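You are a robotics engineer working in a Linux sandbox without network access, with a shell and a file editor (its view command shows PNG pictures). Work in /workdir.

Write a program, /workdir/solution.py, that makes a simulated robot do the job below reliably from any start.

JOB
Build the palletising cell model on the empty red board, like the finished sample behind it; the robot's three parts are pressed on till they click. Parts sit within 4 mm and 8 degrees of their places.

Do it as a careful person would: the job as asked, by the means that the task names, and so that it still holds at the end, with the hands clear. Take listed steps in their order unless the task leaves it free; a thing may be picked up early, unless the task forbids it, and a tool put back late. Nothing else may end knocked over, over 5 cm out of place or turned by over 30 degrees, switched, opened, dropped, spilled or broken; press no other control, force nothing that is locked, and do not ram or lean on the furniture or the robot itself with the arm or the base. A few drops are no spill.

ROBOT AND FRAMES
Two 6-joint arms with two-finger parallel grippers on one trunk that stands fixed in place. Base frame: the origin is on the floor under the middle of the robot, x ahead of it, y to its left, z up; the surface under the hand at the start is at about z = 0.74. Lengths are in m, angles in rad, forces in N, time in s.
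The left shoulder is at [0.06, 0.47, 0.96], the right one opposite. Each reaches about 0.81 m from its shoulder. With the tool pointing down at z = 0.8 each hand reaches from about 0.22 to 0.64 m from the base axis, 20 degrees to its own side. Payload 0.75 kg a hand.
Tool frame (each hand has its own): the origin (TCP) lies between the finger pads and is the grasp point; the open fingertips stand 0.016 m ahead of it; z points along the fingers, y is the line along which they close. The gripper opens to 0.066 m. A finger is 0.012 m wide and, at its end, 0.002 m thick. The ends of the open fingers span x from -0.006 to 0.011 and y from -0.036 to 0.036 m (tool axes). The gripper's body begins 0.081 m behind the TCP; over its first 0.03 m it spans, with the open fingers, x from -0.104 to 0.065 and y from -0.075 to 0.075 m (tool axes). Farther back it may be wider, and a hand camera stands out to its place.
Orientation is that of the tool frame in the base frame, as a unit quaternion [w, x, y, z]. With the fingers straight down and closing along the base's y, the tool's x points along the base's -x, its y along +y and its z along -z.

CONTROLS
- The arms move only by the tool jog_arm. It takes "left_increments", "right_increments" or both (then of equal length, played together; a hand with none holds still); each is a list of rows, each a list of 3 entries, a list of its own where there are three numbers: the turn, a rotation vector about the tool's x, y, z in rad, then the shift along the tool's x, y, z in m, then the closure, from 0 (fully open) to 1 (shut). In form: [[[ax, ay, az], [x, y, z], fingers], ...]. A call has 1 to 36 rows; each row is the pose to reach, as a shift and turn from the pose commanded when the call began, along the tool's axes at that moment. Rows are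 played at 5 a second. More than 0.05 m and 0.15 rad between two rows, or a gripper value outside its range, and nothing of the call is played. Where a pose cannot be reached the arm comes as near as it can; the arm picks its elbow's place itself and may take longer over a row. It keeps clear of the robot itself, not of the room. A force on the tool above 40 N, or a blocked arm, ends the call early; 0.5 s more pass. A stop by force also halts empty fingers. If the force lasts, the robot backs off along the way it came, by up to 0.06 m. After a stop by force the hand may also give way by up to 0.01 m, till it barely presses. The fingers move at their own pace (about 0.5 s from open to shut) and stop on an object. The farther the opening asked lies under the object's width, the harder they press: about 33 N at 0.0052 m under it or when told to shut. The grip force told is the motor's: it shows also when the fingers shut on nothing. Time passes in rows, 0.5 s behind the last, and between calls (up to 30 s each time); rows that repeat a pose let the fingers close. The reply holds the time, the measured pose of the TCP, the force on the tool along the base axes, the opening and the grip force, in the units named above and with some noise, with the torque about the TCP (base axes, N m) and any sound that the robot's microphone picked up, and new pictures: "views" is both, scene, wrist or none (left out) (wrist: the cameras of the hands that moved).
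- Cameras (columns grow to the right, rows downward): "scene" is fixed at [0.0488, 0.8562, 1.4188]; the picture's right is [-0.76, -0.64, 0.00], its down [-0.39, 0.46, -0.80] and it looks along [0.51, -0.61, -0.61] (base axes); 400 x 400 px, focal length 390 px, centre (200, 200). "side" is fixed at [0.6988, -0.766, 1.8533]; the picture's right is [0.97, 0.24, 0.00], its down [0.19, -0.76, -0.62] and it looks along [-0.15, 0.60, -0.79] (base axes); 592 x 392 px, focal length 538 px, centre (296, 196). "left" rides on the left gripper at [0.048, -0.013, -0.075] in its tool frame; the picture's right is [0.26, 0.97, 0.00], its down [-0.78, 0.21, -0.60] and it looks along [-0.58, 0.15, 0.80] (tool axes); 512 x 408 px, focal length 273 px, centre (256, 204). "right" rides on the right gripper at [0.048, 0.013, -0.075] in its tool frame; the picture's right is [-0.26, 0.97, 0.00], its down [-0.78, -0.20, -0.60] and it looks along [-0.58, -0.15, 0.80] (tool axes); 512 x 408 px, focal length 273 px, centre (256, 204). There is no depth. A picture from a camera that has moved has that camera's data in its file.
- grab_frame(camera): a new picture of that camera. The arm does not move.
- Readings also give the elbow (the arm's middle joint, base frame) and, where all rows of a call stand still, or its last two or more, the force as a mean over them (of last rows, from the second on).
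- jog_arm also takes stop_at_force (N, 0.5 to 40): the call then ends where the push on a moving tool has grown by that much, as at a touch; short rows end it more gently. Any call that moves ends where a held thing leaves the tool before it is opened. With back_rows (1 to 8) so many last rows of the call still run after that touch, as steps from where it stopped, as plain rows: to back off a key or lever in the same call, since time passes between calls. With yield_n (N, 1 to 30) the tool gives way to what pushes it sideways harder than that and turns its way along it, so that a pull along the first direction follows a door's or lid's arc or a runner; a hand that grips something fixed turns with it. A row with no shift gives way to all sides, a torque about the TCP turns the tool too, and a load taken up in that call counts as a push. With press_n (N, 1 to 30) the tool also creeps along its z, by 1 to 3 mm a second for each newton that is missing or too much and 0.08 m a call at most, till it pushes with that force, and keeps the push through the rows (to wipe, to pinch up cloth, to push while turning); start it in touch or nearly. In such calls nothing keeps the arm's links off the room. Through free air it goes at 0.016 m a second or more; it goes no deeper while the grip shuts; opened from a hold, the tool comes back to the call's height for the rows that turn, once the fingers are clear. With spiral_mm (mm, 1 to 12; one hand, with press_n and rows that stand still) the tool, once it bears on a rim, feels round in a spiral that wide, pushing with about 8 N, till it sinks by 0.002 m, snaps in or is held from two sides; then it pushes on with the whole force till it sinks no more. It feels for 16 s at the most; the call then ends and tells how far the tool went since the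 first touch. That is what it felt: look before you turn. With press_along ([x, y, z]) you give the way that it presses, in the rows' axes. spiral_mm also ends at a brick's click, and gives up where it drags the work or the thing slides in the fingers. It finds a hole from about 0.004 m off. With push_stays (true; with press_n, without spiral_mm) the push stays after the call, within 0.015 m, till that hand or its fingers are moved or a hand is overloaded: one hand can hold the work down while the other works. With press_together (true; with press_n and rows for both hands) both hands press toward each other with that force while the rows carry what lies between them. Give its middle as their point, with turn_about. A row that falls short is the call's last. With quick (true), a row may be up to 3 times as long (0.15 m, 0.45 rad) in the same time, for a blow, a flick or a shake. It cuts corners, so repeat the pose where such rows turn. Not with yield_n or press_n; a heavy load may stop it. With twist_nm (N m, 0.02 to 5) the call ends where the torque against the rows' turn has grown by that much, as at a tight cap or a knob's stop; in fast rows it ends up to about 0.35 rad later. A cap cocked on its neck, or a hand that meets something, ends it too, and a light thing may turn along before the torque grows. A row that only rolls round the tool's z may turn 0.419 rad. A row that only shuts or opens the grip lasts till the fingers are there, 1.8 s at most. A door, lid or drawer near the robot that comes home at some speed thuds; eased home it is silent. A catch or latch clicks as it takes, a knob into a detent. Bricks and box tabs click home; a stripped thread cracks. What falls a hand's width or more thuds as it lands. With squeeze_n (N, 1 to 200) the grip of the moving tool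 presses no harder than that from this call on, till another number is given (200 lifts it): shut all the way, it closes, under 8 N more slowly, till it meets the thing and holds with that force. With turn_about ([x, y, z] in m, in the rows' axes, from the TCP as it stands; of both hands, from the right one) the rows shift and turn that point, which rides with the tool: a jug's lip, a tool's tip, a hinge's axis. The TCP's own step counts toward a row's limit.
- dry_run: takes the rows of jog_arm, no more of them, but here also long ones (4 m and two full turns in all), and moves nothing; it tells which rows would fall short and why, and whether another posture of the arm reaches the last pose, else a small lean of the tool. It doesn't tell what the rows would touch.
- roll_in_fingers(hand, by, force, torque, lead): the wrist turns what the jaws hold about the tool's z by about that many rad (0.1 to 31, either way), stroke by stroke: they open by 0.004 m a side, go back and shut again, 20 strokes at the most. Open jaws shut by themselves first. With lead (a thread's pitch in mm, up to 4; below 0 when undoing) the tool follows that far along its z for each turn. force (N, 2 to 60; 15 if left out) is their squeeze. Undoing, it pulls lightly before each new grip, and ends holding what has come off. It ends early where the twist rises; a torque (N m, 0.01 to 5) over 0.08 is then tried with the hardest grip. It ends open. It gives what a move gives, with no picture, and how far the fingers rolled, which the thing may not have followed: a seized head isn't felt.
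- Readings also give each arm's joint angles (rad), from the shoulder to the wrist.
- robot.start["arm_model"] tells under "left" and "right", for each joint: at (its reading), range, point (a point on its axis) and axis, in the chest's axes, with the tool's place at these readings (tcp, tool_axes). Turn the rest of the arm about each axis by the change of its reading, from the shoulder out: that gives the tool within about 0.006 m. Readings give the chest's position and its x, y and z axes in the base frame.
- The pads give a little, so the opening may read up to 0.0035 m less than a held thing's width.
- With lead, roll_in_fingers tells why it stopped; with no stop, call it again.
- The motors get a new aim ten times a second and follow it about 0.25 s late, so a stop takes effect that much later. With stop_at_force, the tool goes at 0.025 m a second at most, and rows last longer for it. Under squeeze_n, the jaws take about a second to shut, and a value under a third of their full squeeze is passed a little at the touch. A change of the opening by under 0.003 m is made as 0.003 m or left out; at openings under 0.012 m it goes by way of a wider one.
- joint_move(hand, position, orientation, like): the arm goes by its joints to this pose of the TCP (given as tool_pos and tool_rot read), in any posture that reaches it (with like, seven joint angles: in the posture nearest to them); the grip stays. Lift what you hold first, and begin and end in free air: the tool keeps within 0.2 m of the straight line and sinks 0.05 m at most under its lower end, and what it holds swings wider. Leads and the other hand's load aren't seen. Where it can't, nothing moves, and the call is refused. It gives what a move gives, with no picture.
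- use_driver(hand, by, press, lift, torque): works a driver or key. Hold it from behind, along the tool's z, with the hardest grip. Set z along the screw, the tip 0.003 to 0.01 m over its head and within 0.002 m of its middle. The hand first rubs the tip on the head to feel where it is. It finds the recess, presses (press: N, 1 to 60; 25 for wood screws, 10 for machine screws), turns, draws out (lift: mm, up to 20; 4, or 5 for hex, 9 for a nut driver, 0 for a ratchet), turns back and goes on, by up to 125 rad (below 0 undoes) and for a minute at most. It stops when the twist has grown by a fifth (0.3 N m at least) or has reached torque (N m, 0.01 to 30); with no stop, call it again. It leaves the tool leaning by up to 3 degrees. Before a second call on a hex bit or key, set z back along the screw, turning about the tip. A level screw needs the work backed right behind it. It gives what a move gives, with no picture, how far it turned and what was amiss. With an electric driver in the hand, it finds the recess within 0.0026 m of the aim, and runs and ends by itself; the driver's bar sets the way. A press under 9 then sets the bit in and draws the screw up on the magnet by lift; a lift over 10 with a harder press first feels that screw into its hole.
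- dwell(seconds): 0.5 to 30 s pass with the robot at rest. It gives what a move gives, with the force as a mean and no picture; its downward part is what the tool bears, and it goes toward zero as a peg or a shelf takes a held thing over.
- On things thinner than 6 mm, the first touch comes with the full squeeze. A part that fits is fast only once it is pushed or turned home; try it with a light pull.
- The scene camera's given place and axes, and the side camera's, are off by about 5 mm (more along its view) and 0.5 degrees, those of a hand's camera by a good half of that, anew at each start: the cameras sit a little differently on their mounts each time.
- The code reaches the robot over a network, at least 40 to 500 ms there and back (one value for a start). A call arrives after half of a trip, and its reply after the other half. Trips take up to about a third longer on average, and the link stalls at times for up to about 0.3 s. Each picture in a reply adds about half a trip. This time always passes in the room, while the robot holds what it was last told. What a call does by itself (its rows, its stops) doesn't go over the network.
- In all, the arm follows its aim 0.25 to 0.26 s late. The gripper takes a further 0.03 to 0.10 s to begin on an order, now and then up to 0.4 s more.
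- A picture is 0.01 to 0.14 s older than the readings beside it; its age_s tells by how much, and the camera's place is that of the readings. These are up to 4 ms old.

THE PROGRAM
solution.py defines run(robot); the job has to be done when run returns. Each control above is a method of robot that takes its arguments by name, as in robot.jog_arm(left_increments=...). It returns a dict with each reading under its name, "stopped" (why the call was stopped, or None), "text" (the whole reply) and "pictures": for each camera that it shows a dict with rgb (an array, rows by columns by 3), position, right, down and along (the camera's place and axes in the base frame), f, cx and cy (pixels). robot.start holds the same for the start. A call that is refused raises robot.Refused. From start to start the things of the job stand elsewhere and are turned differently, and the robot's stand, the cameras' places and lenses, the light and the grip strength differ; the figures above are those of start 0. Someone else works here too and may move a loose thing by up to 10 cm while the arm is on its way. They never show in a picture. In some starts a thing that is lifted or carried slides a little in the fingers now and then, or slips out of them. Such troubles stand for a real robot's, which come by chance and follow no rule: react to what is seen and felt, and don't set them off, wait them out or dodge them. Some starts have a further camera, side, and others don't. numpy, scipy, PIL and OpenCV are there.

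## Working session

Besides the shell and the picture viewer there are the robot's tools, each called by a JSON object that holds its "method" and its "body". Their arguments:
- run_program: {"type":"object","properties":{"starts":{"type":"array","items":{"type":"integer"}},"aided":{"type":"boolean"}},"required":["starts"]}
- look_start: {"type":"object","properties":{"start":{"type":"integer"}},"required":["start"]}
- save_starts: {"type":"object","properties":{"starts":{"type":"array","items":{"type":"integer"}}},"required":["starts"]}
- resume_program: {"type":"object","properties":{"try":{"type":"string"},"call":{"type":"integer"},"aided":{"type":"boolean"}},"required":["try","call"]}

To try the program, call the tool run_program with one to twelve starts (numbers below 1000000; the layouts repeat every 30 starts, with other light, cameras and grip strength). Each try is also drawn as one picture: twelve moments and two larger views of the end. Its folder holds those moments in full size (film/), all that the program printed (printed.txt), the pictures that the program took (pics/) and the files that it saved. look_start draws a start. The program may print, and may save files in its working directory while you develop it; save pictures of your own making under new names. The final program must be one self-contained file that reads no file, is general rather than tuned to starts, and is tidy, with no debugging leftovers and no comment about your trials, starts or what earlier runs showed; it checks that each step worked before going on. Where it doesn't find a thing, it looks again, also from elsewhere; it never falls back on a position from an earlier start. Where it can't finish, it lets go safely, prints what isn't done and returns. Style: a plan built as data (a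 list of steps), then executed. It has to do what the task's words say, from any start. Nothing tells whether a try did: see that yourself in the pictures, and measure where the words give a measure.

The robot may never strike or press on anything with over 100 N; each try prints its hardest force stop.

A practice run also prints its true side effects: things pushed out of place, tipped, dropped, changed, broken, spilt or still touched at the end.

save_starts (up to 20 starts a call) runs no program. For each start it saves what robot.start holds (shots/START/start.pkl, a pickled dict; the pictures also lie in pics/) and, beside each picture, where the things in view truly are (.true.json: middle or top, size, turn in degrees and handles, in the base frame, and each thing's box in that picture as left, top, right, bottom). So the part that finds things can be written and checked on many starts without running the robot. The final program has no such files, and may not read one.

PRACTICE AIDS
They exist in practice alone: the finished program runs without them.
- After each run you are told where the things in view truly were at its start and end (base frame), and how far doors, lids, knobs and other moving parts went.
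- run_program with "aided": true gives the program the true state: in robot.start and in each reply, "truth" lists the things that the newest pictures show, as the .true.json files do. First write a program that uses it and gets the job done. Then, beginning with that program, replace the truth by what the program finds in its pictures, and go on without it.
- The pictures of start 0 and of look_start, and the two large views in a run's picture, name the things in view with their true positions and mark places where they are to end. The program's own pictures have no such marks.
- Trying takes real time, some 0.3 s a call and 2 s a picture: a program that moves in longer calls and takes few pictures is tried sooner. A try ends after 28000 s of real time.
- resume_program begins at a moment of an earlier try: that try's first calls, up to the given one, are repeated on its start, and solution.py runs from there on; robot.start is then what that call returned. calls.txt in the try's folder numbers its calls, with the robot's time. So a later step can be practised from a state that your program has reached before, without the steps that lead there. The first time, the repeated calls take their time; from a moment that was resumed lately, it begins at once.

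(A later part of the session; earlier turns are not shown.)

View /workdir/view/a.png

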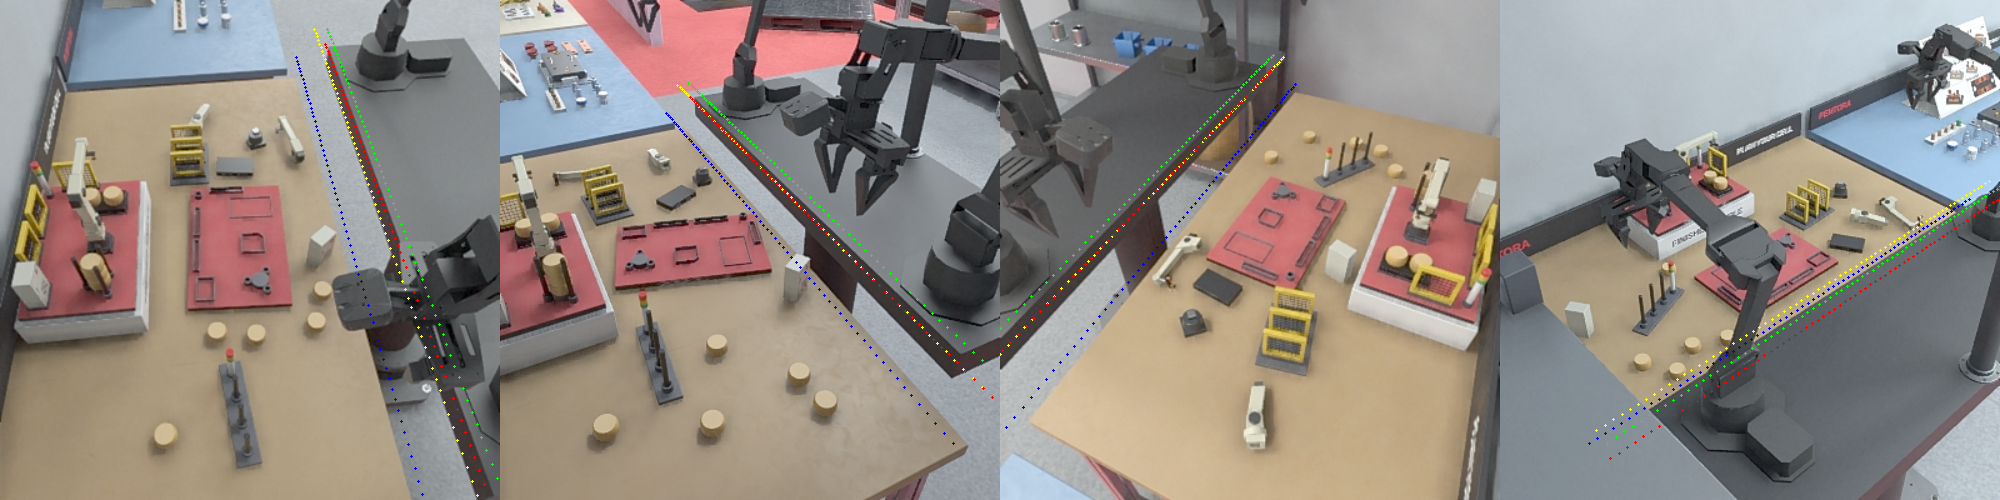

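View /workdir/view/b.png

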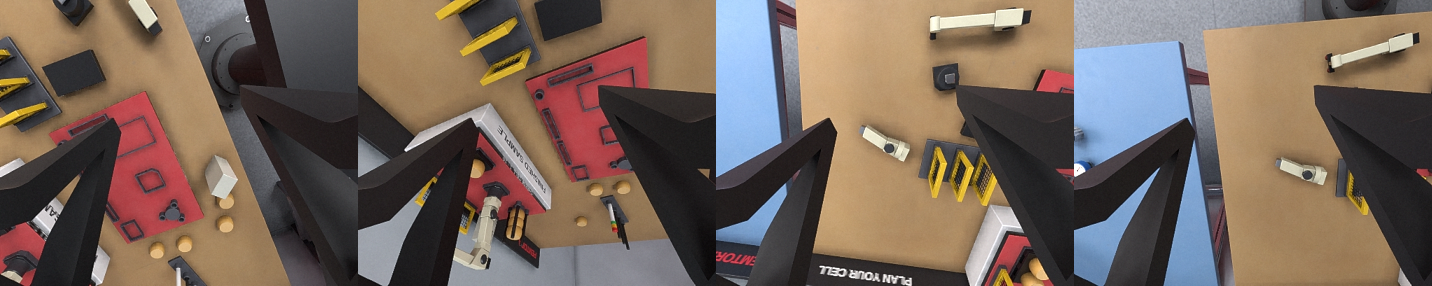

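```bash
cd /workdir && cat src/a_geom.py src/b_vision.py
```

```text
import copy
import functools
import itertools
import math
from collections import namedtuple

import cv2
import numpy as np
from scipy.linalg import block_diag
from scipy.spatial import ConvexHull
from scipy.spatial.transform import Rotation

MM = 0.001
DEG = math.pi / 180
X, Y, Z = np.eye(3)


class Trouble(Exception):
    """A move or a check did not work out; the step is taken up again from a new look."""


# ---------------------------------------------------------------- poses

def rot(vector):
    return cv2.Rodrigues(np.asarray(vector, float))[0]


def rot_y(a):
    c, s = math.cos(a), math.sin(a)
    return np.array([[c, 0, s], [0, 1, 0], [-s, 0, c]])


def rot_z(a):
    c, s = math.cos(a), math.sin(a)
    return np.array([[c, -s, 0], [s, c, 0], [0, 0, 1]])


def rotvec(R):
    return Rotation.from_matrix(R).as_rotvec()


def pose(R=np.eye(3), p=(0, 0, 0)):
    T = np.eye(4)
    T[:3, :3], T[:3, 3] = R, p
    return T


def inv(T):
    return pose(T[:3, :3].T, -T[:3, :3].T @ T[:3, 3])


def apply(T, points):
    return points @ T[:3, :3].T + T[:3, 3]


def shifted(T, offset):
    return pose(T[:3, :3], T[:3, 3] + offset)


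def nudged(T, twist):
    """T turned about its own origin by twist[:3] and shifted by twist[3:], in base axes."""
    return pose(rot(twist[:3]) @ T[:3, :3], T[:3, 3] + twist[3:])


def twist_between(A, B):
    return np.r_[rotvec(B[:3, :3] @ A[:3, :3].T), B[:3, 3] - A[:3, 3]]


def blend(A, B, t):
    return nudged(A, t * twist_between(A, B))


def unit(v):
    return v / (np.linalg.norm(v, axis=-1, keepdims=True) + 1e-12)


def norm(v):
    return float(np.linalg.norm(v))


def skew(v):
    return np.array([[0, -v[2], v[1]], [v[2], 0, -v[0]], [-v[1], v[0], 0]])


def turn_onto(a, b):
    """The smallest rotation that takes the direction a to b."""
    axis = np.cross(a, b)
    if norm(axis) < 1e-9:
        return np.eye(3) if a @ b > 0 else rot(math.pi * unit(np.cross(a, [0.6, 0.48, 0.64])))
    return rot(unit(axis) * math.atan2(norm(axis), a @ b))


def wrap(a):
    return (a + math.pi) % (2 * math.pi) - math.pi


# ---------------------------------------------------------------- shapes

PAINTS = {
    "unknown": (0, 0, 0), "table": (150, 122, 84), "red": (160, 60, 68), "slate": (72, 76, 86),
    "black": (32, 32, 35), "cream": (180, 180, 158), "grey": (150, 150, 142),
    "cheese": (190, 145, 70), "yellow": (180, 145, 30), "white": (175, 175, 180),
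    "green": (35, 125, 60), "amber": (190, 130, 25), "steel": (115, 118, 128), "finger": (0, 0, 0),
}
PAINT = {name: i for i, name in enumerate(PAINTS)}
PAINT_RGB = np.array(list(PAINTS.values()), float)


def ring(r, n=24):
    a = np.arange(n) * 2 * math.pi / n
    return r * np.c_[np.cos(a), np.sin(a)]


def oblong(x, y, key=0.0):
    """A rectangle's corners, anticlockwise; key cuts the corner at +x, -y."""
    x, y = x / 2, y / 2
    cut = [(x - key, -y), (x, key - y)] if key else [(x, -y)]
    return np.array([(x, y), (-x, y), (-x, -y)] + cut)


def grown(outline, by):
    along = unit(np.roll(outline, -1, 0) - outline)
    out = np.c_[along[:, 1], -along[:, 0]]
    before = np.roll(out, 1, 0)
    return outline + by * (out + before) / (1 + (out * before).sum(1, keepdims=True))


def loft(*levels):
    return np.vstack([np.c_[outline, np.full(len(outline), z)] for outline, z in levels])


def prism(outline, z0, z1):
    return loft((outline, z0), (outline, z1))


def across(outline, half):
    """A prism along y whose outline is given in x and z."""
    return prism(np.asarray(outline, float), -half, half)[:, [0, 2, 1]]


def box(x0, x1, y0, y1, z0, z1):
    return np.array(list(itertools.product((x0, x1), (y0, y1), (z0, z1))), float)


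def walls(inner, thick, z0, z1, lead, drop):
    """The wall round a hole, as convex pieces; its mouth at z1 has a lead-in."""
    outer = grown(inner, thick)
    levels = [(inner, z0), (outer, z0), (outer, z1), (grown(inner, lead), z1),
              (inner, z1 - math.copysign(drop, z1 - z0))]
    return [loft(*[(o[[i - 1, i]], z) for o, z in levels]) for i in range(len(inner))]


def painted(paint, pieces, at=(0, 0)):
    return [(paint, p + [at[0], at[1], 0]) for p in pieces]


class Shape:
    """A union of convex pieces, each given as a paint and corners in mm."""

    def __init__(self, pieces):
        self.paint = np.array([PAINT[paint] for paint, _ in pieces])
        self.pieces = [corners * MM for _, corners in pieces]
        self.corners = np.vstack(self.pieces)
        stops = np.cumsum([len(corners) for corners in self.pieces])
        self.slices = [slice(stop - len(corners), stop) for stop, corners in zip(stops, self.pieces)]
        planes, edges, first = [], [], 0
        for k, corners in enumerate(self.pieces):
            hull = ConvexHull(corners)
            faces = hull.equations
            alike = np.abs(faces[:, None] - faces[None]).max(2) < 1e-6
            planes.append(faces[np.unique(alike.argmax(1))])
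            for f, others in enumerate(hull.neighbors):
                for corner, g in enumerate(others):
                    if g > f and not alike[f, g]:
                        ends = np.delete(hull.simplices[f], corner) + first
                        edges.append([*ends, k, *faces[f, :3], *faces[g, :3]])
            first += len(corners)
        self.planes = planes
        edges = np.array(edges)
        self.ends, self.edge_piece = edges[:, :2].astype(int), edges[:, 2].astype(int)
        self.sides = edges[:, 3:].reshape(-1, 2, 3)
        self.sharp = (self.sides[:, 0] * self.sides[:, 1]).sum(1) < math.cos(35 * DEG)
        self.low = np.array([c.min(0) for c in self.pieces])
        self.high = np.array([c.max(0) for c in self.pieces])
        self.middle = (self.corners.min(0) + self.corners.max(0)) / 2
        self.radius = np.linalg.norm(self.corners - self.middle, axis=1).max()

    def skin(self, spacing):
        """Points all over the surface, about that far apart."""
        points = []
        for corners in self.pieces:
            for a, b, c in corners[ConvexHull(corners).simplices]:
                n = math.ceil(2 * max(norm(b - a), norm(c - a), norm(c - b)) / spacing)
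                i, j = np.tril_indices(n + 1)
                points.append(a + np.outer(i - j, b - a) / n + np.outer(j, c - a) / n)
        points = np.vstack(points)
        cells = np.round(points / spacing).astype(int)
        outer_first = np.argsort(-np.linalg.norm(points - self.middle, axis=1))
        return points[outer_first[np.unique(cells[outer_first], axis=0, return_index=True)[1]]]

    def cast(self, origin, rays):
        """Where rays from origin first meet the shape: depth, paint and surface normal."""
        depth, paint, normal = np.full(len(rays), np.inf), np.zeros(len(rays), int), np.zeros_like(rays)
        to = (self.low + self.high) / 2 - origin
        reach = (to ** 2).sum(1) - ((self.high - self.low) ** 2).sum(1) / 4
        towards = unit(rays) @ to.T
        near = (reach < 0) | (towards > np.sqrt(np.maximum(reach, 0)))
        for k in np.flatnonzero(near.any(0)):
            i, planes = np.flatnonzero(near[:, k]), self.planes[k]
            rate = rays[i] @ planes[:, :3].T + 1e-15
            t = -(planes[:, :3] @ origin + planes[:, 3]) / rate
            entering = np.where(rate < 0, t, -np.inf)
            enter = entering.max(1)
            hit = (enter > 0) & (enter < np.where(rate > 0, t, np.inf).min(1)) & (enter < depth[i])
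            i = i[hit]
            depth[i], paint[i], normal[i] = enter[hit], self.paint[k], planes[entering[hit].argmax(1), :3]
        return depth, paint, normal

    def distance(self, points, limit):
        """A lower bound of each point's distance from the shape (negative inside), up to limit."""
        out = np.full(len(points), limit)
        close = np.flatnonzero(((points - self.middle) ** 2).sum(1) < (self.radius + limit) ** 2)
        points = points[close]
        for planes, low, high in zip(self.planes, self.low, self.high):
            apart = np.maximum(low - points, points - high).max(1)
            near = apart < limit
            if near.any():
                i = close[near]
                d = (points[near] @ planes[:, :3].T + planes[:, 3]).max(1)
                out[i] = np.minimum(out[i], np.maximum(d, apart[near]))
        return out


# ---------------------------------------------------------------- seeing edges

TABLE_Z = 0.74
Outline = namedtuple("Outline", "points normals contrast weight where")
Match = namedtuple("Match", "pose share count info pull")


class Picture:
    """One picture, with the camera's pose as it is believed to be."""

    def __init__(self, data):
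        self.rgb = np.asarray(data["rgb"], np.uint8)
        axes = np.array([data["right"], data["down"], data["along"]], float).T
        self.camera = pose(Rotation.from_matrix(axes).as_matrix(), data["position"])
        self.f = data["f"]
        self.centre = np.array([data["cx"], data["cy"]]) - 0.5
        self.size = np.array(self.rgb.shape[1::-1])

    def project(self, points):
        p = apply(inv(self.camera), points)
        return p[..., :2] / np.maximum(p[..., 2:], 1e-3) * self.f + self.centre, p[..., 2]

    def rays(self, pixels):
        return np.c_[(pixels - self.centre) / self.f, np.ones(len(pixels))] @ self.camera[:3, :3].T

    def on_level(self, pixels, z):
        rays = self.rays(pixels)
        return self.camera[:3, 3] + rays * ((z - self.camera[2, 3]) / np.minimum(rays[:, 2:], -1e-3))

    def inside(self, pixels, margin=3):
        return ((pixels >= margin) & (pixels <= self.size - 1 - margin)).all(-1)

    def sample(self, pixels, image):
        pixels = pixels.astype(np.float32)
        return cv2.remap(image, pixels[..., 0], pixels[..., 1], cv2.INTER_LINEAR, borderMode=cv2.BORDER_REPLICATE)

    def cast(self, pixels, scene):
        """What a scene of (shape, pose) shows at these pixels: depth, paint, normal, index."""
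        rays, eye = self.rays(pixels), self.camera[:3, 3]
        paint = np.where(-rays[:, 2] * 0.7 > eye[2] - TABLE_Z, PAINT["table"], PAINT["unknown"])
        depth, normal, index = np.full(len(rays), 9.0), np.tile(Z, (len(rays), 1)), np.full(len(rays), -1)
        for k, (shape, T) in enumerate(scene):
            d, p, n = shape.cast(apply(inv(T), eye), rays @ T[:3, :3])
            hit = d < depth
            depth[hit], paint[hit], normal[hit], index[hit] = d[hit], p[hit], n[hit] @ T[:3, :3].T, k
        return depth, paint, normal, index


def outline(picture, shape, T, others, step=3.0):
    """Points on the shape's edges that show in the picture, and the change of colour due there."""
    eye = apply(inv(T), picture.camera[:3, 3])
    a, b = shape.corners[shape.ends[:, 0]], shape.corners[shape.ends[:, 1]]
    facing = (shape.sides * (eye - a)[:, None]).sum(2) > 0
    (pa, za), (pb, zb) = picture.project(apply(T, a)), picture.project(apply(T, b))
    length = np.minimum(np.linalg.norm(pb - pa, axis=1), 900)
    used = ((facing[:, 0] != facing[:, 1]) | (shape.sharp & facing[:, 0])) & (np.maximum(za, zb) > 0.02)
    counts = np.where(used & (length > 0.7), np.maximum(1, np.round(length / step)), 0).astype(int)
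    edge = np.repeat(np.arange(len(a)), counts)
    t = (np.arange(len(edge)) - np.repeat(np.cumsum(counts) - counts, counts) + 0.5) / counts[edge]
    points = a[edge] + t[:, None] * (b - a)[edge]
    pixels, depth = picture.project(apply(T, points))
    along = unit(picture.project(apply(T, points + 1e-3 * (b - a)[edge]))[0] - pixels)
    keep = np.flatnonzero(picture.inside(pixels) & (depth > 0.02))
    normals = np.c_[along[:, 1], -along[:, 0]]
    scene = [(shape, T)] + list(others)

    def both_sides(offset):
        sides = pixels[keep] + offset * np.array([-1, 1])[:, None, None] * normals[keep]
        return [v.reshape(2, len(keep), *v.shape[1:]) for v in picture.cast(sides.reshape(-1, 2), scene)]

    d, paint, n, index = both_sides(0.03)
    gap = np.abs(d - depth[keep])
    apart = (paint[0] != paint[1]) | ((n[0] * n[1]).sum(1) < math.cos(35 * DEG)) | (gap.max(0) > 6 * MM)
    real = apart & (gap.min(0) < 1.5 * MM) & (d.min(0) > depth[keep] - 1.5 * MM) & (index == 0).any(0)
    keep, paint = keep[real], paint[:, real]
    _, wide, _, index = both_sides(1.5)
    known = (wide != PAINT["unknown"]).all(0) & (wide != PAINT["finger"]).all(0)
    contrast = (PAINT_RGB[wide[1]] - PAINT_RGB[wide[0]]) * known[:, None]
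    weight = np.where(paint[0] == paint[1], 0.35, 1.0) * np.where((wide == paint).all(0), 1.0, 0.3)
    weight *= np.minimum(1, length[edge[keep]] / counts[edge[keep]] / step)
    if PAINT["finger"] not in shape.paint:
        weight[(wide == PAINT["finger"]).any(0)] = 0
    ok = weight > 0
    keep = keep[ok]
    return Outline(points[keep], normals[keep], contrast[ok], weight[ok], (edge[keep], t[keep]))


HUE_FIRST = np.eye(3) - 0.55 / 3


def edge_peaks(picture, pixels, normals, contrast, reach, most=4):
    """The best steps of colour across each outline point: their offsets and merits (0 to 1)."""
    t = np.arange(-reach - 1.5, reach + 1.51, 0.5)
    line = pixels[:, None] + t[None, :, None] * normals[:, None]
    side = np.c_[-normals[:, 1], normals[:, 0]][:, None]
    squared = np.square(picture.rgb, dtype=np.float32)
    profile = sum(picture.sample(line + s * side, squared) for s in (-1, 0, 1)) / 3
    step = (profile[:, 4:] + profile[:, 3:-1] - profile[:, 1:-3] - profile[:, :-4]) / 2
    level = np.sqrt(profile[:, 2:-2])
    light, step = np.linalg.norm(step @ HUE_FIRST, axis=2), step / (2 * level + 1) @ HUE_FIRST
    size = np.linalg.norm(step, axis=2)
    agree = (step * unit(contrast @ HUE_FIRST)[:, None]).sum(2) / (size + 1e-6)
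    gate = np.where(np.abs(contrast).sum(1, keepdims=True) > 60, np.clip(1.6 * agree, 0.03, 1), 0.7)
    merit = gate * size ** 2 / (size ** 2 + (3 + 0.06 * level.mean(2)) ** 2)
    left, mid, right = light[:, :-2], light[:, 1:-1], light[:, 2:]
    size = size[:, 1:-1] * ((mid > left) & (mid >= right))
    merit = merit[:, 1:-1] * (size > 2.5) * np.sqrt(size / (size.max(1, keepdims=True) + 1e-6))
    offset = t[3:-3] + 0.25 * np.clip((right - left) / np.maximum(2 * mid - left - right, 1e-6), -1, 1)
    best = np.argsort(-merit, axis=1)[:, :most]
    return np.take_along_axis(offset, best, 1), np.take_along_axis(merit, best, 1)


def edge_slopes(picture, T, points, normals):
    """How far each point moves along its normal (pixels) for a twist of T."""
    world = apply(T, points)
    p = apply(inv(picture.camera), world)
    pull = np.c_[normals, -(normals * p[:, :2]).sum(1) / p[:, 2]] * (picture.f / p[:, 2:]) @ picture.camera[:3, :3].T
    return np.c_[np.cross(world - T[:3, 3], pull), pull]


def soft_choice(offsets, merits, at, sigma):
    """The offset each point is drawn to and how surely, with steps farther than sigma fading."""
    miss = offsets - at[:, None]
    w = merits * np.exp(-0.5 * (miss / sigma) ** 2)
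    total = w.sum(1)
    return (w * miss).sum(1) / (total + 1e-9), total / (total + 0.15)


def fit(picture, shape, T, cov, others, reach=12, start=None):
    """The pose at which the shape's edges lie on the picture's, given a prior pose and covariance."""
    prior, stiffness = T, np.linalg.inv(cov)
    T = T if start is None else start
    stages = [r for r in (24, 12, 6) if r <= reach] + [3, 2]
    for r in stages:
        line = outline(picture, shape, T, others, 3.0 if r <= 3 else 5.0)
        if len(line.points) < 8:
            return Match(T, 0.0, 0.0, np.zeros((6, 6)), np.zeros(6))
        origin = picture.project(apply(T, line.points))[0]
        offsets, merits = edge_peaks(picture, origin, line.normals, line.contrast, r + 1)
        trust = line.weight / max(1.0, math.sqrt(line.weight.sum() / 12))
        for sigma in np.geomspace(r / 2, r / 4, 6):
            at = ((picture.project(apply(T, line.points))[0] - origin) * line.normals).sum(1)
            miss, sure = soft_choice(offsets, merits, at, sigma)
            J = edge_slopes(picture, T, line.points, line.normals)
            w = trust * sure / (0.6 * sigma) ** 2
            info = J.T @ (w[:, None] * J)
            T = nudged(T, np.linalg.solve(info + stiffness, J.T @ (w * miss) - stiffness @ twist_between(prior, T)))
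    found = (merits * np.exp(-0.5 * ((offsets - at[:, None]) / 0.8) ** 2)).max(1)
    temper = np.linalg.inv(np.eye(6) + info @ model_doubt(picture, T, apply(T, line.points)))
    pull = (info + stiffness) @ twist_between(prior, T)
    return Match(T, float(found @ line.weight / line.weight.sum()), float(line.weight.sum()), temper @ info, temper @ pull)


def model_doubt(picture, T, points):
    """The error that no number of edge points averages out, as the model and the blur are not exact."""
    centre = points.mean(0)
    size, sight = max(points.std(0) @ points.std(0), 1e-5) ** 0.5, centre - picture.camera[:3, 3]
    slip = 0.1 * MM + 0.15 * norm(sight) / picture.f
    return spread(slip / size, slip * np.array([0.7, 0.7, 0.7 * norm(sight) / size]), turn_onto(Z, unit(sight)), centre - T[:3, 3])


def spread(turn, shift, axes=np.eye(3), pivot=(0, 0, 0)):
    """The covariance of a twist, from spreads about and along axes at a pivot (seen from the origin)."""
    A = np.block([[axes, np.zeros((3, 3))], [skew(pivot) @ axes, axes]])
    return A @ np.diag(np.r_[np.ones(3) * turn, np.ones(3) * shift] ** 2) @ A.T
```

```bash
cd /workdir && cat src/c_search.py src/d_models.py src/e_kinematics.py
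```

```text
# ---------------------------------------------------------------- seeing colours

def tones(rgb):
    """Brightness, redness and yellowness, on scales that shade and colour cast only shift."""
    r, g, b = np.moveaxis(np.log(np.asarray(rgb, np.float32) + 12), -1, 0)
    return np.stack([(r + g + b) / 3, r - g, g - b], -1)


TABLE_TONE = np.array([4.82, 0.19, 0.3], np.float32)
SHADES = {
    "table": ((0.05, 0, 0), (-0.7, 0, -0.03), 1), "red": ((-0.08, 0.65, -0.33), (-0.8, 0.58, -0.33), 2),
    "slate": ((-0.25, -0.21, -0.36), (-0.85, -0.19, -0.35), 1.2), "black": ((-0.7, -0.2, -0.34), (-1.6, -0.13, -0.29), 1.4),
    "cream": ((0.5, -0.16, -0.17), (-0.3, -0.11, -0.15), 1), "grey": ((0.48, -0.19, -0.24), (-0.35, -0.14, -0.19), 1),
    "cheese": ((0.34, -0.01, 0.06), (-0.35, 0.12, 0.3), 1.2), "yellow": ((0.1, -0.01, 0.72), (-0.85, 0.03, 0.85), 2.5),
    "white": ((0.55, -0.18, -0.3), (-0.2, -0.16, -0.27), 1), "green": ((0, -0.75, 0.35), (-0.5, -0.7, 0.3), 3),
    "amber": ((0.1, 0.17, 0.7), (-0.4, 0.25, 0.8), 2), "steel": ((0.4, -0.2, -0.33), (-0.5, -0.19, -0.33), 1.2),
}
KIN = (("cream", "grey"), ("grey", "cream"), ("grey", "white"), ("white", "grey"), ("black", "slate"), ("black", "steel"),
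       ("slate", "steel"), ("slate", "black"))
TONE_SPREAD = np.array([0.09, 0.03, 0.04], np.float32)


def table_tones(seen):
    """The tone that the bare table has, or would have, at each pixel."""
    small = cv2.resize(seen, (64, 51), interpolation=cv2.INTER_AREA)
    field = np.broadcast_to(TABLE_TONE, small.shape)
    for blur, allowed in ((30, (0.25, 0.06, 0.07)), (7, (0.18, 0.03, 0.035)), (4, (0.09, 0.025, 0.03))):
        weight = np.exp(-0.5 * (((small - field) / np.float32(allowed)) ** 2).sum(2, keepdims=True))
        total = cv2.GaussianBlur(weight, (0, 0), blur)[..., None] + 0.02
        field = field + cv2.GaussianBlur(weight * (small - field), (0, 0), blur) / total
    return cv2.resize(field, seen.shape[1::-1])


@functools.lru_cache(maxsize=1)
def likeness(picture):
    """For each paint, how well each pixel's colour goes with it (0 to 1), between its lit and shaded tone."""
    seen = tones(cv2.GaussianBlur(np.float32(picture.rgb), (0, 0), 0.7))
    seen -= table_tones(seen)
    apart = np.full((len(PAINTS), *seen.shape[:2]), 1e4, np.float32)
    for paint, (lit, shaded, wider) in SHADES.items():
        scale = 1 / (TONE_SPREAD * np.float32([1, wider, wider ** 1.5]))
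        off, span = (seen - np.float32(lit)) * scale, np.float32(np.subtract(shaded, lit)) * scale
        along = off @ span / (span @ span)
        apart[PAINT[paint]] = np.einsum("ijk,ijk->ij", off, off) - (span @ span) * (along ** 2 - (along - np.clip(along, 0, 1)) ** 2)
    apart = np.sqrt(np.maximum(apart, 0) + 1)
    like = np.exp(apart.min(0) - apart)
    for paint, kin in KIN:
        like[PAINT[paint]] = np.maximum(like[PAINT[paint]], 0.85 * np.exp(apart.min(0) - apart[PAINT[kin]]))
    return like


def sketch(picture, scene, canvas, corner=(0, 0)):
    """Paints a scene of (shape, pose) on the canvas, far pieces first."""
    pieces = []
    for shape, T in scene:
        pixels, depth = picture.project(apply(T, shape.corners))
        pixels = np.clip((pixels - corner) * 8, -40000, 40000).astype(np.int32)
        for paint, part in zip(shape.paint, shape.slices):
            if depth[part].max() > 0.02:
                pieces.append((depth[part].max(), paint, pixels[part]))
    for _, paint, pixels in sorted(pieces, key=lambda piece: -piece[0]):
        cv2.fillConvexPoly(canvas, cv2.convexHull(pixels), int(paint), cv2.LINE_8, 3)
    return canvas


class Backdrop:
    """What a picture should show of the known scene, and how well its colours bear that out."""

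    def __init__(self, picture, scene, shrink=1):
        self.picture, self.scene, self.like = picture, scene, likeness(picture)
        if shrink > 1:
            self.picture = picture = copy.copy(picture)
            picture.f, picture.size = picture.f / shrink, picture.size // shrink
            picture.centre = (picture.centre + 0.5) / shrink - 0.5
            self.like = np.array([cv2.resize(layer, picture.size, interpolation=cv2.INTER_AREA) for layer in self.like])
        self.paints = sketch(picture, scene, np.full(picture.size[::-1], PAINT["table"], np.uint8))
        self.usual = np.take_along_axis(self.like, self.paints[None], 0)[0]
        self.covered = cv2.dilate(np.uint8(self.paints == PAINT["finger"]), np.ones((3, 3), np.uint8)) > 0

    def blobs(self, paint):
        """Patches of that paint that the scene does not account for: their pixels, largest first."""
        near = np.ones((5, 5), np.uint8)
        strange = (self.like[paint] > 0.7) & (self.usual < 0.4) & ~cv2.dilate(np.uint8(self.covered), near).astype(bool)
        for shown in np.unique(self.paints):
            strange &= ~((cv2.dilate(np.uint8(self.paints == shown), near) > 0) & (self.like[shown] > 0.6))
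        strange = cv2.morphologyEx(np.uint8(strange), cv2.MORPH_OPEN, np.ones((3, 3), np.uint8))
        count, labels = cv2.connectedComponents(cv2.dilate(strange, near))
        rows, columns = np.nonzero(strange)
        patches = [np.c_[columns, rows][labels[rows, columns] == k] for k in range(1, count)]
        return sorted([patch for patch in patches if len(patch) > 25], key=len, reverse=True)

    def slide(self, shape, guesses, reach):
        """Each guessed pose, slid to where its colours match best, as (score, share of it that matches, pose)."""
        picture, eye, margin = self.picture, self.picture.camera[:3, 3], reach + 100
        far = norm(apply(guesses[0], shape.middle) - eye)
        nearer = [(s, T) for s, T in self.scene if norm(apply(T, s.middle) - eye) < far and 0.02 < s.high.max(0)[2]
                  and s.radius < 0.1]
        shown = (sketch(picture, nearer, np.zeros_like(self.paints)) == 0) & ~self.covered
        paints = np.unique(shape.paint)
        gain = [np.pad((self.like[k] - self.usual) * shown, margin) for k in paints]
        stray, found = np.maximum(np.max(gain, 0), 0), []
        for T in guesses:
            pixels = picture.project(apply(T, shape.corners))[0]
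            low = np.maximum(pixels.min(0) - 5, -99).astype(int)
            high = np.minimum(pixels.max(0) + 6, picture.size + 99).astype(int)
            if (high - low).min() < 4:
                continue
            drawn = sketch(picture, [(shape, T)], np.zeros((high - low)[::-1], np.uint8), low)
            rim = (cv2.dilate(drawn, np.ones((7, 7), np.uint8)) > 0) & (drawn == 0)
            window = tuple(slice(low[i] + margin - reach, high[i] + margin + reach) for i in (1, 0))
            layers = [(g, drawn == k) for g, k in zip(gain, paints)] + [(stray, -1.0 * rim)]
            score = sum(cv2.matchTemplate(g[window], t.astype(np.float32), cv2.TM_CCORR) for g, t in layers if t.any())
            _, best, _, at = cv2.minMaxLoc(np.float32(score))
            middle = apply(T, shape.middle)
            pixel, depth = picture.project(middle[None])
            pixel = pixel + at - reach
            there = picture.on_level(pixel, middle[2])[0] if eye[2] > middle[2] + 0.05 else eye + picture.rays(pixel)[0] * depth
            found.append((best, best / max(1, (drawn > 0).sum()), shifted(T, there - middle)))
        return sorted(found, key=lambda f: -f[0])


def colour_evidence(picture, shape, poses, others):
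    """For poses that look much alike: how well the pixels in which they differ go with each."""
    corners = picture.project(apply(poses[0], shape.corners))[0]
    low, high = np.maximum(corners.min(0) - 8, 1), np.minimum(corners.max(0) + 8, picture.size - 2)
    step = max(1, int((high - low).max() / 90))
    grid = np.stack(np.meshgrid(*[np.arange(int(a), int(b), step) for a, b in zip(low, high)]), -1).reshape(-1, 2)
    if not len(grid):
        return np.zeros(len(poses))
    paints = np.array([picture.cast(grid.astype(float), [(shape, T)] + others)[1] for T in poses])
    telling = (paints != paints[0]).any(0) & (paints != PAINT["unknown"]).all(0) & (paints != PAINT["finger"]).all(0)
    return likeness(picture)[paints[:, telling], grid[telling, 1], grid[telling, 0]].sum(1) * step


# ---------------------------------------------------------------- what the things look like (mm)

def at(x=0.0, y=0.0, z=0.0, yaw=0.0):
    return pose(rot_z(yaw * DEG), np.array([x, y, z]) * MM)


def moved(pieces, T):
    return [(paint, apply(T, corners * MM) / MM) for paint, corners in pieces]


def peg(side, key, z0, z1):
    square = oblong(side, side, key)
    return loft((square, z0), (square, z1 - 0.8), (grown(square, -0.8), z1))


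WHEEL = painted("cheese", [loft(*[(ring(r), z) for r, z in (
    (17.7, 0), (19.2, 3), (20.1, 7), (20.5, 12), (20.1, 17), (19.2, 21), (17.7, 24))])])
POST = painted("black", [prism(ring(5, 16), 0, 100)])
BEACON = painted("white", [prism(ring(6.1, 16), 0, 70)]) + [
    (paint, prism(ring(7.5, 16), z, z + 10)) for paint, z in (("green", 70), ("amber", 80), ("red", 90))]
PALLET = painted("black", [prism(oblong(56, 96), 0, 3), prism(oblong(56, 96), 11, 15.6)] + [
    box(-27.9, 27.9, y0, y1, 3, 11) for y0, y1 in ((-47.9, -32), (-8, 8), (32, 47.9))])
FENCE = painted("yellow", [box(-39, -32.2, -4.5, 4.5, 0, 82), box(32.2, 39, -4.5, 4.5, 0, 82),
                           box(-32.2, 32.2, -4.5, 4.5, 0, 15.7), box(-32.2, 32.2, -4.5, 4.5, 72.5, 82)])
MESH = painted("unknown", [box(-32.2, 32.2, -0.5, 0.5, 15.7, 72.5)])
CABINET = (painted("grey", [prism(oblong(50, 32), 0, 86)])
           + painted("red", [across(ring(5.6, 12) + [11.4, 72], 0.1) - [0, 16.05, 0]])
           + painted("black", [box(-20, -16.5, -16.15, -15.95, 42, 58)]))
BASE = (painted("black", [prism(oblong(46, 46, 9), 0, 12.4), loft((ring(20.6), 12.4), (ring(18.8), 35))])
        + painted("steel", [peg(16, 4.3, 35, 46.8)]))
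UPPER_ARM = (
    painted("cream", walls(oblong(17, 17, 4.3), 7, 12.2, 0, 1, 2.9) + [
        prism(ring(19.1), 12.2, 24.4), loft((oblong(28.5, 26.4), 24.4), (oblong(24, 26.4), 51)),
        loft((oblong(23, 19.6), 51), (oblong(23, 19.6) - [9.7, 0], 100.8))])
    + painted("black", [across(ring(11, 20) + [0, 40.2], 16.6)])
    + painted("steel", [peg(14.4, 4.5, 100.8, 113)], (-9.7, 0)))
FOREARM = (
    painted("cream", walls(oblong(15.3, 15.3, 4.5), 5.3, 12.8, 0, 1.1, 2.9) + [
        across([(-13.8, 12.8), (13.4, 12.8), (29.3, 47.4), (-13.6, 43.5)], 11.1),
        across([(20, 31.4), (120, 36.2), (120, 48.2), (30, 47.6)], 7.2),
        across(ring(8.9, 16) + [120, 41.6], 8.9), prism(ring(5.5, 12) + [120, 0], 34, 41.6)])
    + painted("black", [across(ring(8.9, 20) + [0, 30.3], 14.4), box(-27.6, -10, -9, 9, 20.6, 39.8),
                        box(115.2, 124.8, -17.9, 17.9, 10.8, 14.8)])
    + painted("steel", [prism(ring(4.9, 12), 14.8, 34)], (120, 0))
    + [piece for y in (-12.7, 12.7) for piece in
       painted("red", [loft((ring(5.2, 12), 0), (ring(2, 12), 4.6))], (120, y))
       + painted("amber", [prism(ring(1.8, 8), 4.6, 10.8)], (120, y))])

DECK = 16.0
MAGAZINE, PALLET_SEAT, BASE_SEAT, CABINET_SEAT, BEACON_SEAT = (-115, -45), (98, -35), (-12, -35), (-128, 72), (138, 90)
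POST_SEATS = [np.add(MAGAZINE, 27.2 * rot_z(a * DEG)[:2, 0]) for a in (90, 210, 330)]
FENCE_SEATS = [(-40, 92, 0), (58, 92, 0), (154, 22, 90)]
FENCE_SLOT = painted("slate", walls(oblong(78.9, 9.8), 2.9, 0, 10.1, 1.3, 2.7))
BOARD = (
    painted("black", [prism(oblong(338.8, 218.6), 0, DECK - 0.2)])
    + painted("red", [prism(oblong(338.8, 218.6), DECK - 0.2, DECK)])
    + moved(painted("slate", [prism(ring(18), 0, 14.8)], MAGAZINE)
            + painted("slate", walls(ring(6.5, 12), 3, 0, 14, 0.9, 1.5), BEACON_SEAT)
            + painted("slate", walls(oblong(46.9, 46.9, 9.3), 2.9, 0, 10.1, 1.3, 2.2), BASE_SEAT)
            + painted("slate", walls(oblong(56.8, 96.8), 3, 0, 5, 1.4, 2.1), PALLET_SEAT)
            + painted("slate", walls(oblong(51, 33), 2.85, 0, 10.2, 1.2, 2), CABINET_SEAT)
            + [p for seat in POST_SEATS for p in painted("slate", walls(ring(5.5, 12), 3, 0, 14.1, 0.9, 1.5), seat)]
            + [p for x, y, yaw in FENCE_SEATS for p in moved(FENCE_SLOT, at(x, y, 0, yaw))], at(z=DECK)))

RACK_DECK = 8.0
FENCE_RACK_SLOTS = [at(0, y, RACK_DECK) for y in (-50, 0, 50)]
FENCE_RACK = painted("slate", [prism(oblong(99.5, 149.5), 0, RACK_DECK)]) + [
    p for slot in FENCE_RACK_SLOTS for p in moved(FENCE_SLOT, slot)]
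ROD_RACK_SLOTS = [at(x, 0, RACK_DECK) for x in (-72, -24, 24, 72)]
ROD_RACK = painted("slate", [prism(oblong(189, 43), 0, RACK_DECK)]) + [
    p for slot in ROD_RACK_SLOTS for p in moved(painted("slate", walls(ring(6.9, 12), 2.3, 0, 14, 1, 1.7)), slot)]
PLINTH_HEIGHT = 70.0
PLINTH = painted("white", [prism(oblong(360, 240), -PLINTH_HEIGHT, 0)])


def finger_pieces(opening):
    blade = np.array([(x, y, 15.55) for x in (8.76, -1.18) for y in (-0.1, 1.56)]
                     + [(-27.3, 7, -58.5), (-27.3, 24, -58.5), (20.9, 5.2, -43.5), (20.9, 26.5, -43.5)])
    root = np.vstack([across(ring(11.5, 12) + [17.4, -51.8], 9) + [0, 16, 0], box(-27, 18, 9, 26, -70, -69)])
    return [("finger", (piece + [0, opening / MM / 2, 0]) * [1, side, 1]) for side in (1, -1) for piece in (blade, root)]


HAND_BODY = painted("finger", [box(-28, 28, -76, 76, -122, -69), box(-105, -28, -24, 24, -135, -78),
                               box(28, 66, -30, 30, -125, -82), box(-40, 40, -40, 40, -215, -122)])


# ---------------------------------------------------------------- the arms' geometry

SIDES = {"left": -1.0, "right": 1.0}
UPPER_LINK, FORE_LINK, HAND_LINK, ELBOW_OFFSET = 0.3059, 0.300, 0.200, 0.1965
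JOINT_LOW = np.array([-3.054, -1.815, 0.035, -3.054, -1.832, -3.054])
JOINT_HIGH = np.array([3.054, 1.221, 3.106, 3.054, 2.199, 3.054])
FULL_OPENING = 0.066
Links = namedtuple("Links", "tool origins axes")


def shoulder(side):
    return np.array([0.06, -0.47 * side, 0.96])


def links(side, q):
    """The tool's pose and each joint's place and axis, for the joint angles q."""
    waist = rot_z(side * q[0])
    fore = waist @ rot_y(q[1] + q[2])
    rolled = fore @ rot_z(side * q[3])
    R = rolled @ rot_y(q[4]) @ rot_z(side * q[5])
    top = shoulder(side)
    elbow = top + UPPER_LINK * waist @ rot_y(q[1] + ELBOW_OFFSET)[:, 2]
    wrist = elbow + FORE_LINK * fore[:, 2]
    return Links(pose(R, wrist + HAND_LINK * R[:, 2]), np.array([top, top, elbow, wrist, wrist, wrist]),
                 np.array([side * Z, waist[:, 1], waist[:, 1], side * fore[:, 2], rolled[:, 1], side * R[:, 2]]))


def jacobian(chain):
    return np.vstack([chain.axes.T, np.cross(chain.axes, chain.tool[:3, 3] - chain.origins).T])


def weight_torques(chain):
    """The torque that the arm's own weight puts on each joint."""
    elbow, wrist = chain.origins[2:4]
    hand = wrist + 0.1 * chain.tool[:3, 2]
    torques = np.zeros(6)
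    for place, mass, joints in ((elbow, 0.6, 2), (wrist, 0.6, 3), (hand, 0.8, 6), (hand - 0.05 * chain.tool[:3, 0], 0.25, 6)):
        arm = place - chain.origins[:joints]
        torques[:joints] += 9.8 * mass * (arm[:, 0] * chain.axes[:joints, 1] - arm[:, 1] * chain.axes[:joints, 0])
    return torques


def solve_joints(side, T):
    """Joint angles for tool poses (any leading axes), for both wrist postures; nan where out of reach."""
    R = T[..., :3, :3]
    w = T[..., :3, 3] - HAND_LINK * R[..., 2] - shoulder(side)
    c = ((w ** 2).sum(-1) - UPPER_LINK ** 2 - FORE_LINK ** 2) / (2 * UPPER_LINK * FORE_LINK)
    bend = np.arccos(np.where(np.abs(c) < 1, c, np.nan))
    turn = np.arctan2(w[..., 1], w[..., 0])
    lean = np.arctan2(np.hypot(w[..., 0], w[..., 1]), w[..., 2]) - np.arctan2(FORE_LINK * np.sin(bend), UPPER_LINK + FORE_LINK * c)
    ct, st, cp, sp = (v[..., None] for v in (np.cos(turn), np.sin(turn), np.cos(lean + bend), np.sin(lean + bend)))
    out, sideways = ct * R[..., 0, :] + st * R[..., 1, :], ct * R[..., 1, :] - st * R[..., 0, :]
    first, last = cp * out - sp * R[..., 2, :], sp * out + cp * R[..., 2, :]
    return np.stack([np.stack([
        side * turn, lean - ELBOW_OFFSET, bend + ELBOW_OFFSET,
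        side * np.arctan2(flip * sideways[..., 2], flip * first[..., 2]), flip * np.arccos(np.clip(last[..., 2], -1, 1)),
        side * np.arctan2(flip * last[..., 1], -flip * last[..., 0])], -1) for flip in (1, -1)], -2)


def nearest_joints(side, T, near):
    q = solve_joints(side, T)
    q = near + wrap(q - near)
    return q[np.argmin(np.abs(q - near).sum(1))]


def joint_room(q):
    """How far the joints are from their limits; the elbow has to stay a little bent."""
    return np.nan_to_num(np.minimum(np.minimum(q - JOINT_LOW, JOINT_HIGH - q).min(-1), q[..., 2] - ELBOW_OFFSET - 0.12), nan=-1)


def nominal_mount(side):
    yaw, pitch = 14.85 * DEG, 36.62 * DEG
    right = np.array([-side * math.sin(yaw), math.cos(yaw), 0])
    along = np.array([-math.sin(pitch) * math.cos(yaw), -side * math.sin(pitch) * math.sin(yaw), math.cos(pitch)])
    return pose(np.array([right, np.cross(along, right), along]).T, [0.0482, side * 0.0128, -0.0744])


@functools.lru_cache(maxsize=None)
def fingers(millimetres):
    return Shape(finger_pieces(millimetres * MM))


def find_mount(side, pictures):
    """Where a hand's camera sits, from the outline of the open fingers in its pictures."""
    shape, here, nominal = fingers(66), np.eye(4), nominal_mount(side)
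    picture = copy.copy(pictures[0])
    picture.camera = nominal

    def blades(step):
        line = outline(picture, shape, here, [], step)
        keep = (line.weight > 0.7) & (shape.edge_piece[line.where[0]] % 2 == 0)
        pixels = picture.project(line.points[keep])[0]
        inward = picture.cast(pixels + line.normals[keep], [(shape, here)])[3] == 0
        return line.points[keep], pixels, line.normals[keep] * np.where(inward, -1, 1)[:, None]

    points, _, normals = blades(8.0)
    shifts = np.array(list(itertools.product(np.arange(-8, 8.1, 0.8), repeat=3))) * MM
    pixels = picture.project(points[None] - shifts[:, None])[0]
    score = -0.003 * len(pictures) * ((shifts / (3 * MM)) ** 2).sum(1)
    for shot in pictures:
        grey = cv2.GaussianBlur(np.log(shot.rgb.max(2) + np.float32(10)), (0, 0), 1.5)
        score += np.tanh(2 * (shot.sample(pixels + 2 * normals, grey) - shot.sample(pixels - 2 * normals, grey))).mean(1)
    offset = np.r_[0, 0, 0, shifts[score.argmax()]]
    stiffness = np.linalg.inv(spread(0.25 * DEG, 3 * MM))
    for r in (5, 4, 3, 2, 2, 1.5, 1.5):
        picture.camera = nudged(nominal, offset)
        points, pixels, normals = blades(4.0)
        pull = edge_slopes(picture, here, points, normals)[:, 3:]
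        J = -np.c_[np.cross(points - picture.camera[:3, 3], pull), pull]
        H, g = stiffness.copy(), -stiffness @ offset
        for shot in pictures:
            steps = edge_peaks(shot, pixels, normals, np.full((len(pixels), 3), 70.0), int(r) + 2)
            miss, sure = soft_choice(*steps, np.zeros(len(pixels)), r / 2)
            w = 1.2 * sure / r ** 2 / len(pictures)
            H, g = H + J.T @ (w[:, None] * J), g + J.T @ (w * miss)
        offset = offset + np.linalg.solve(H, g)
    return nudged(nominal, offset)
```

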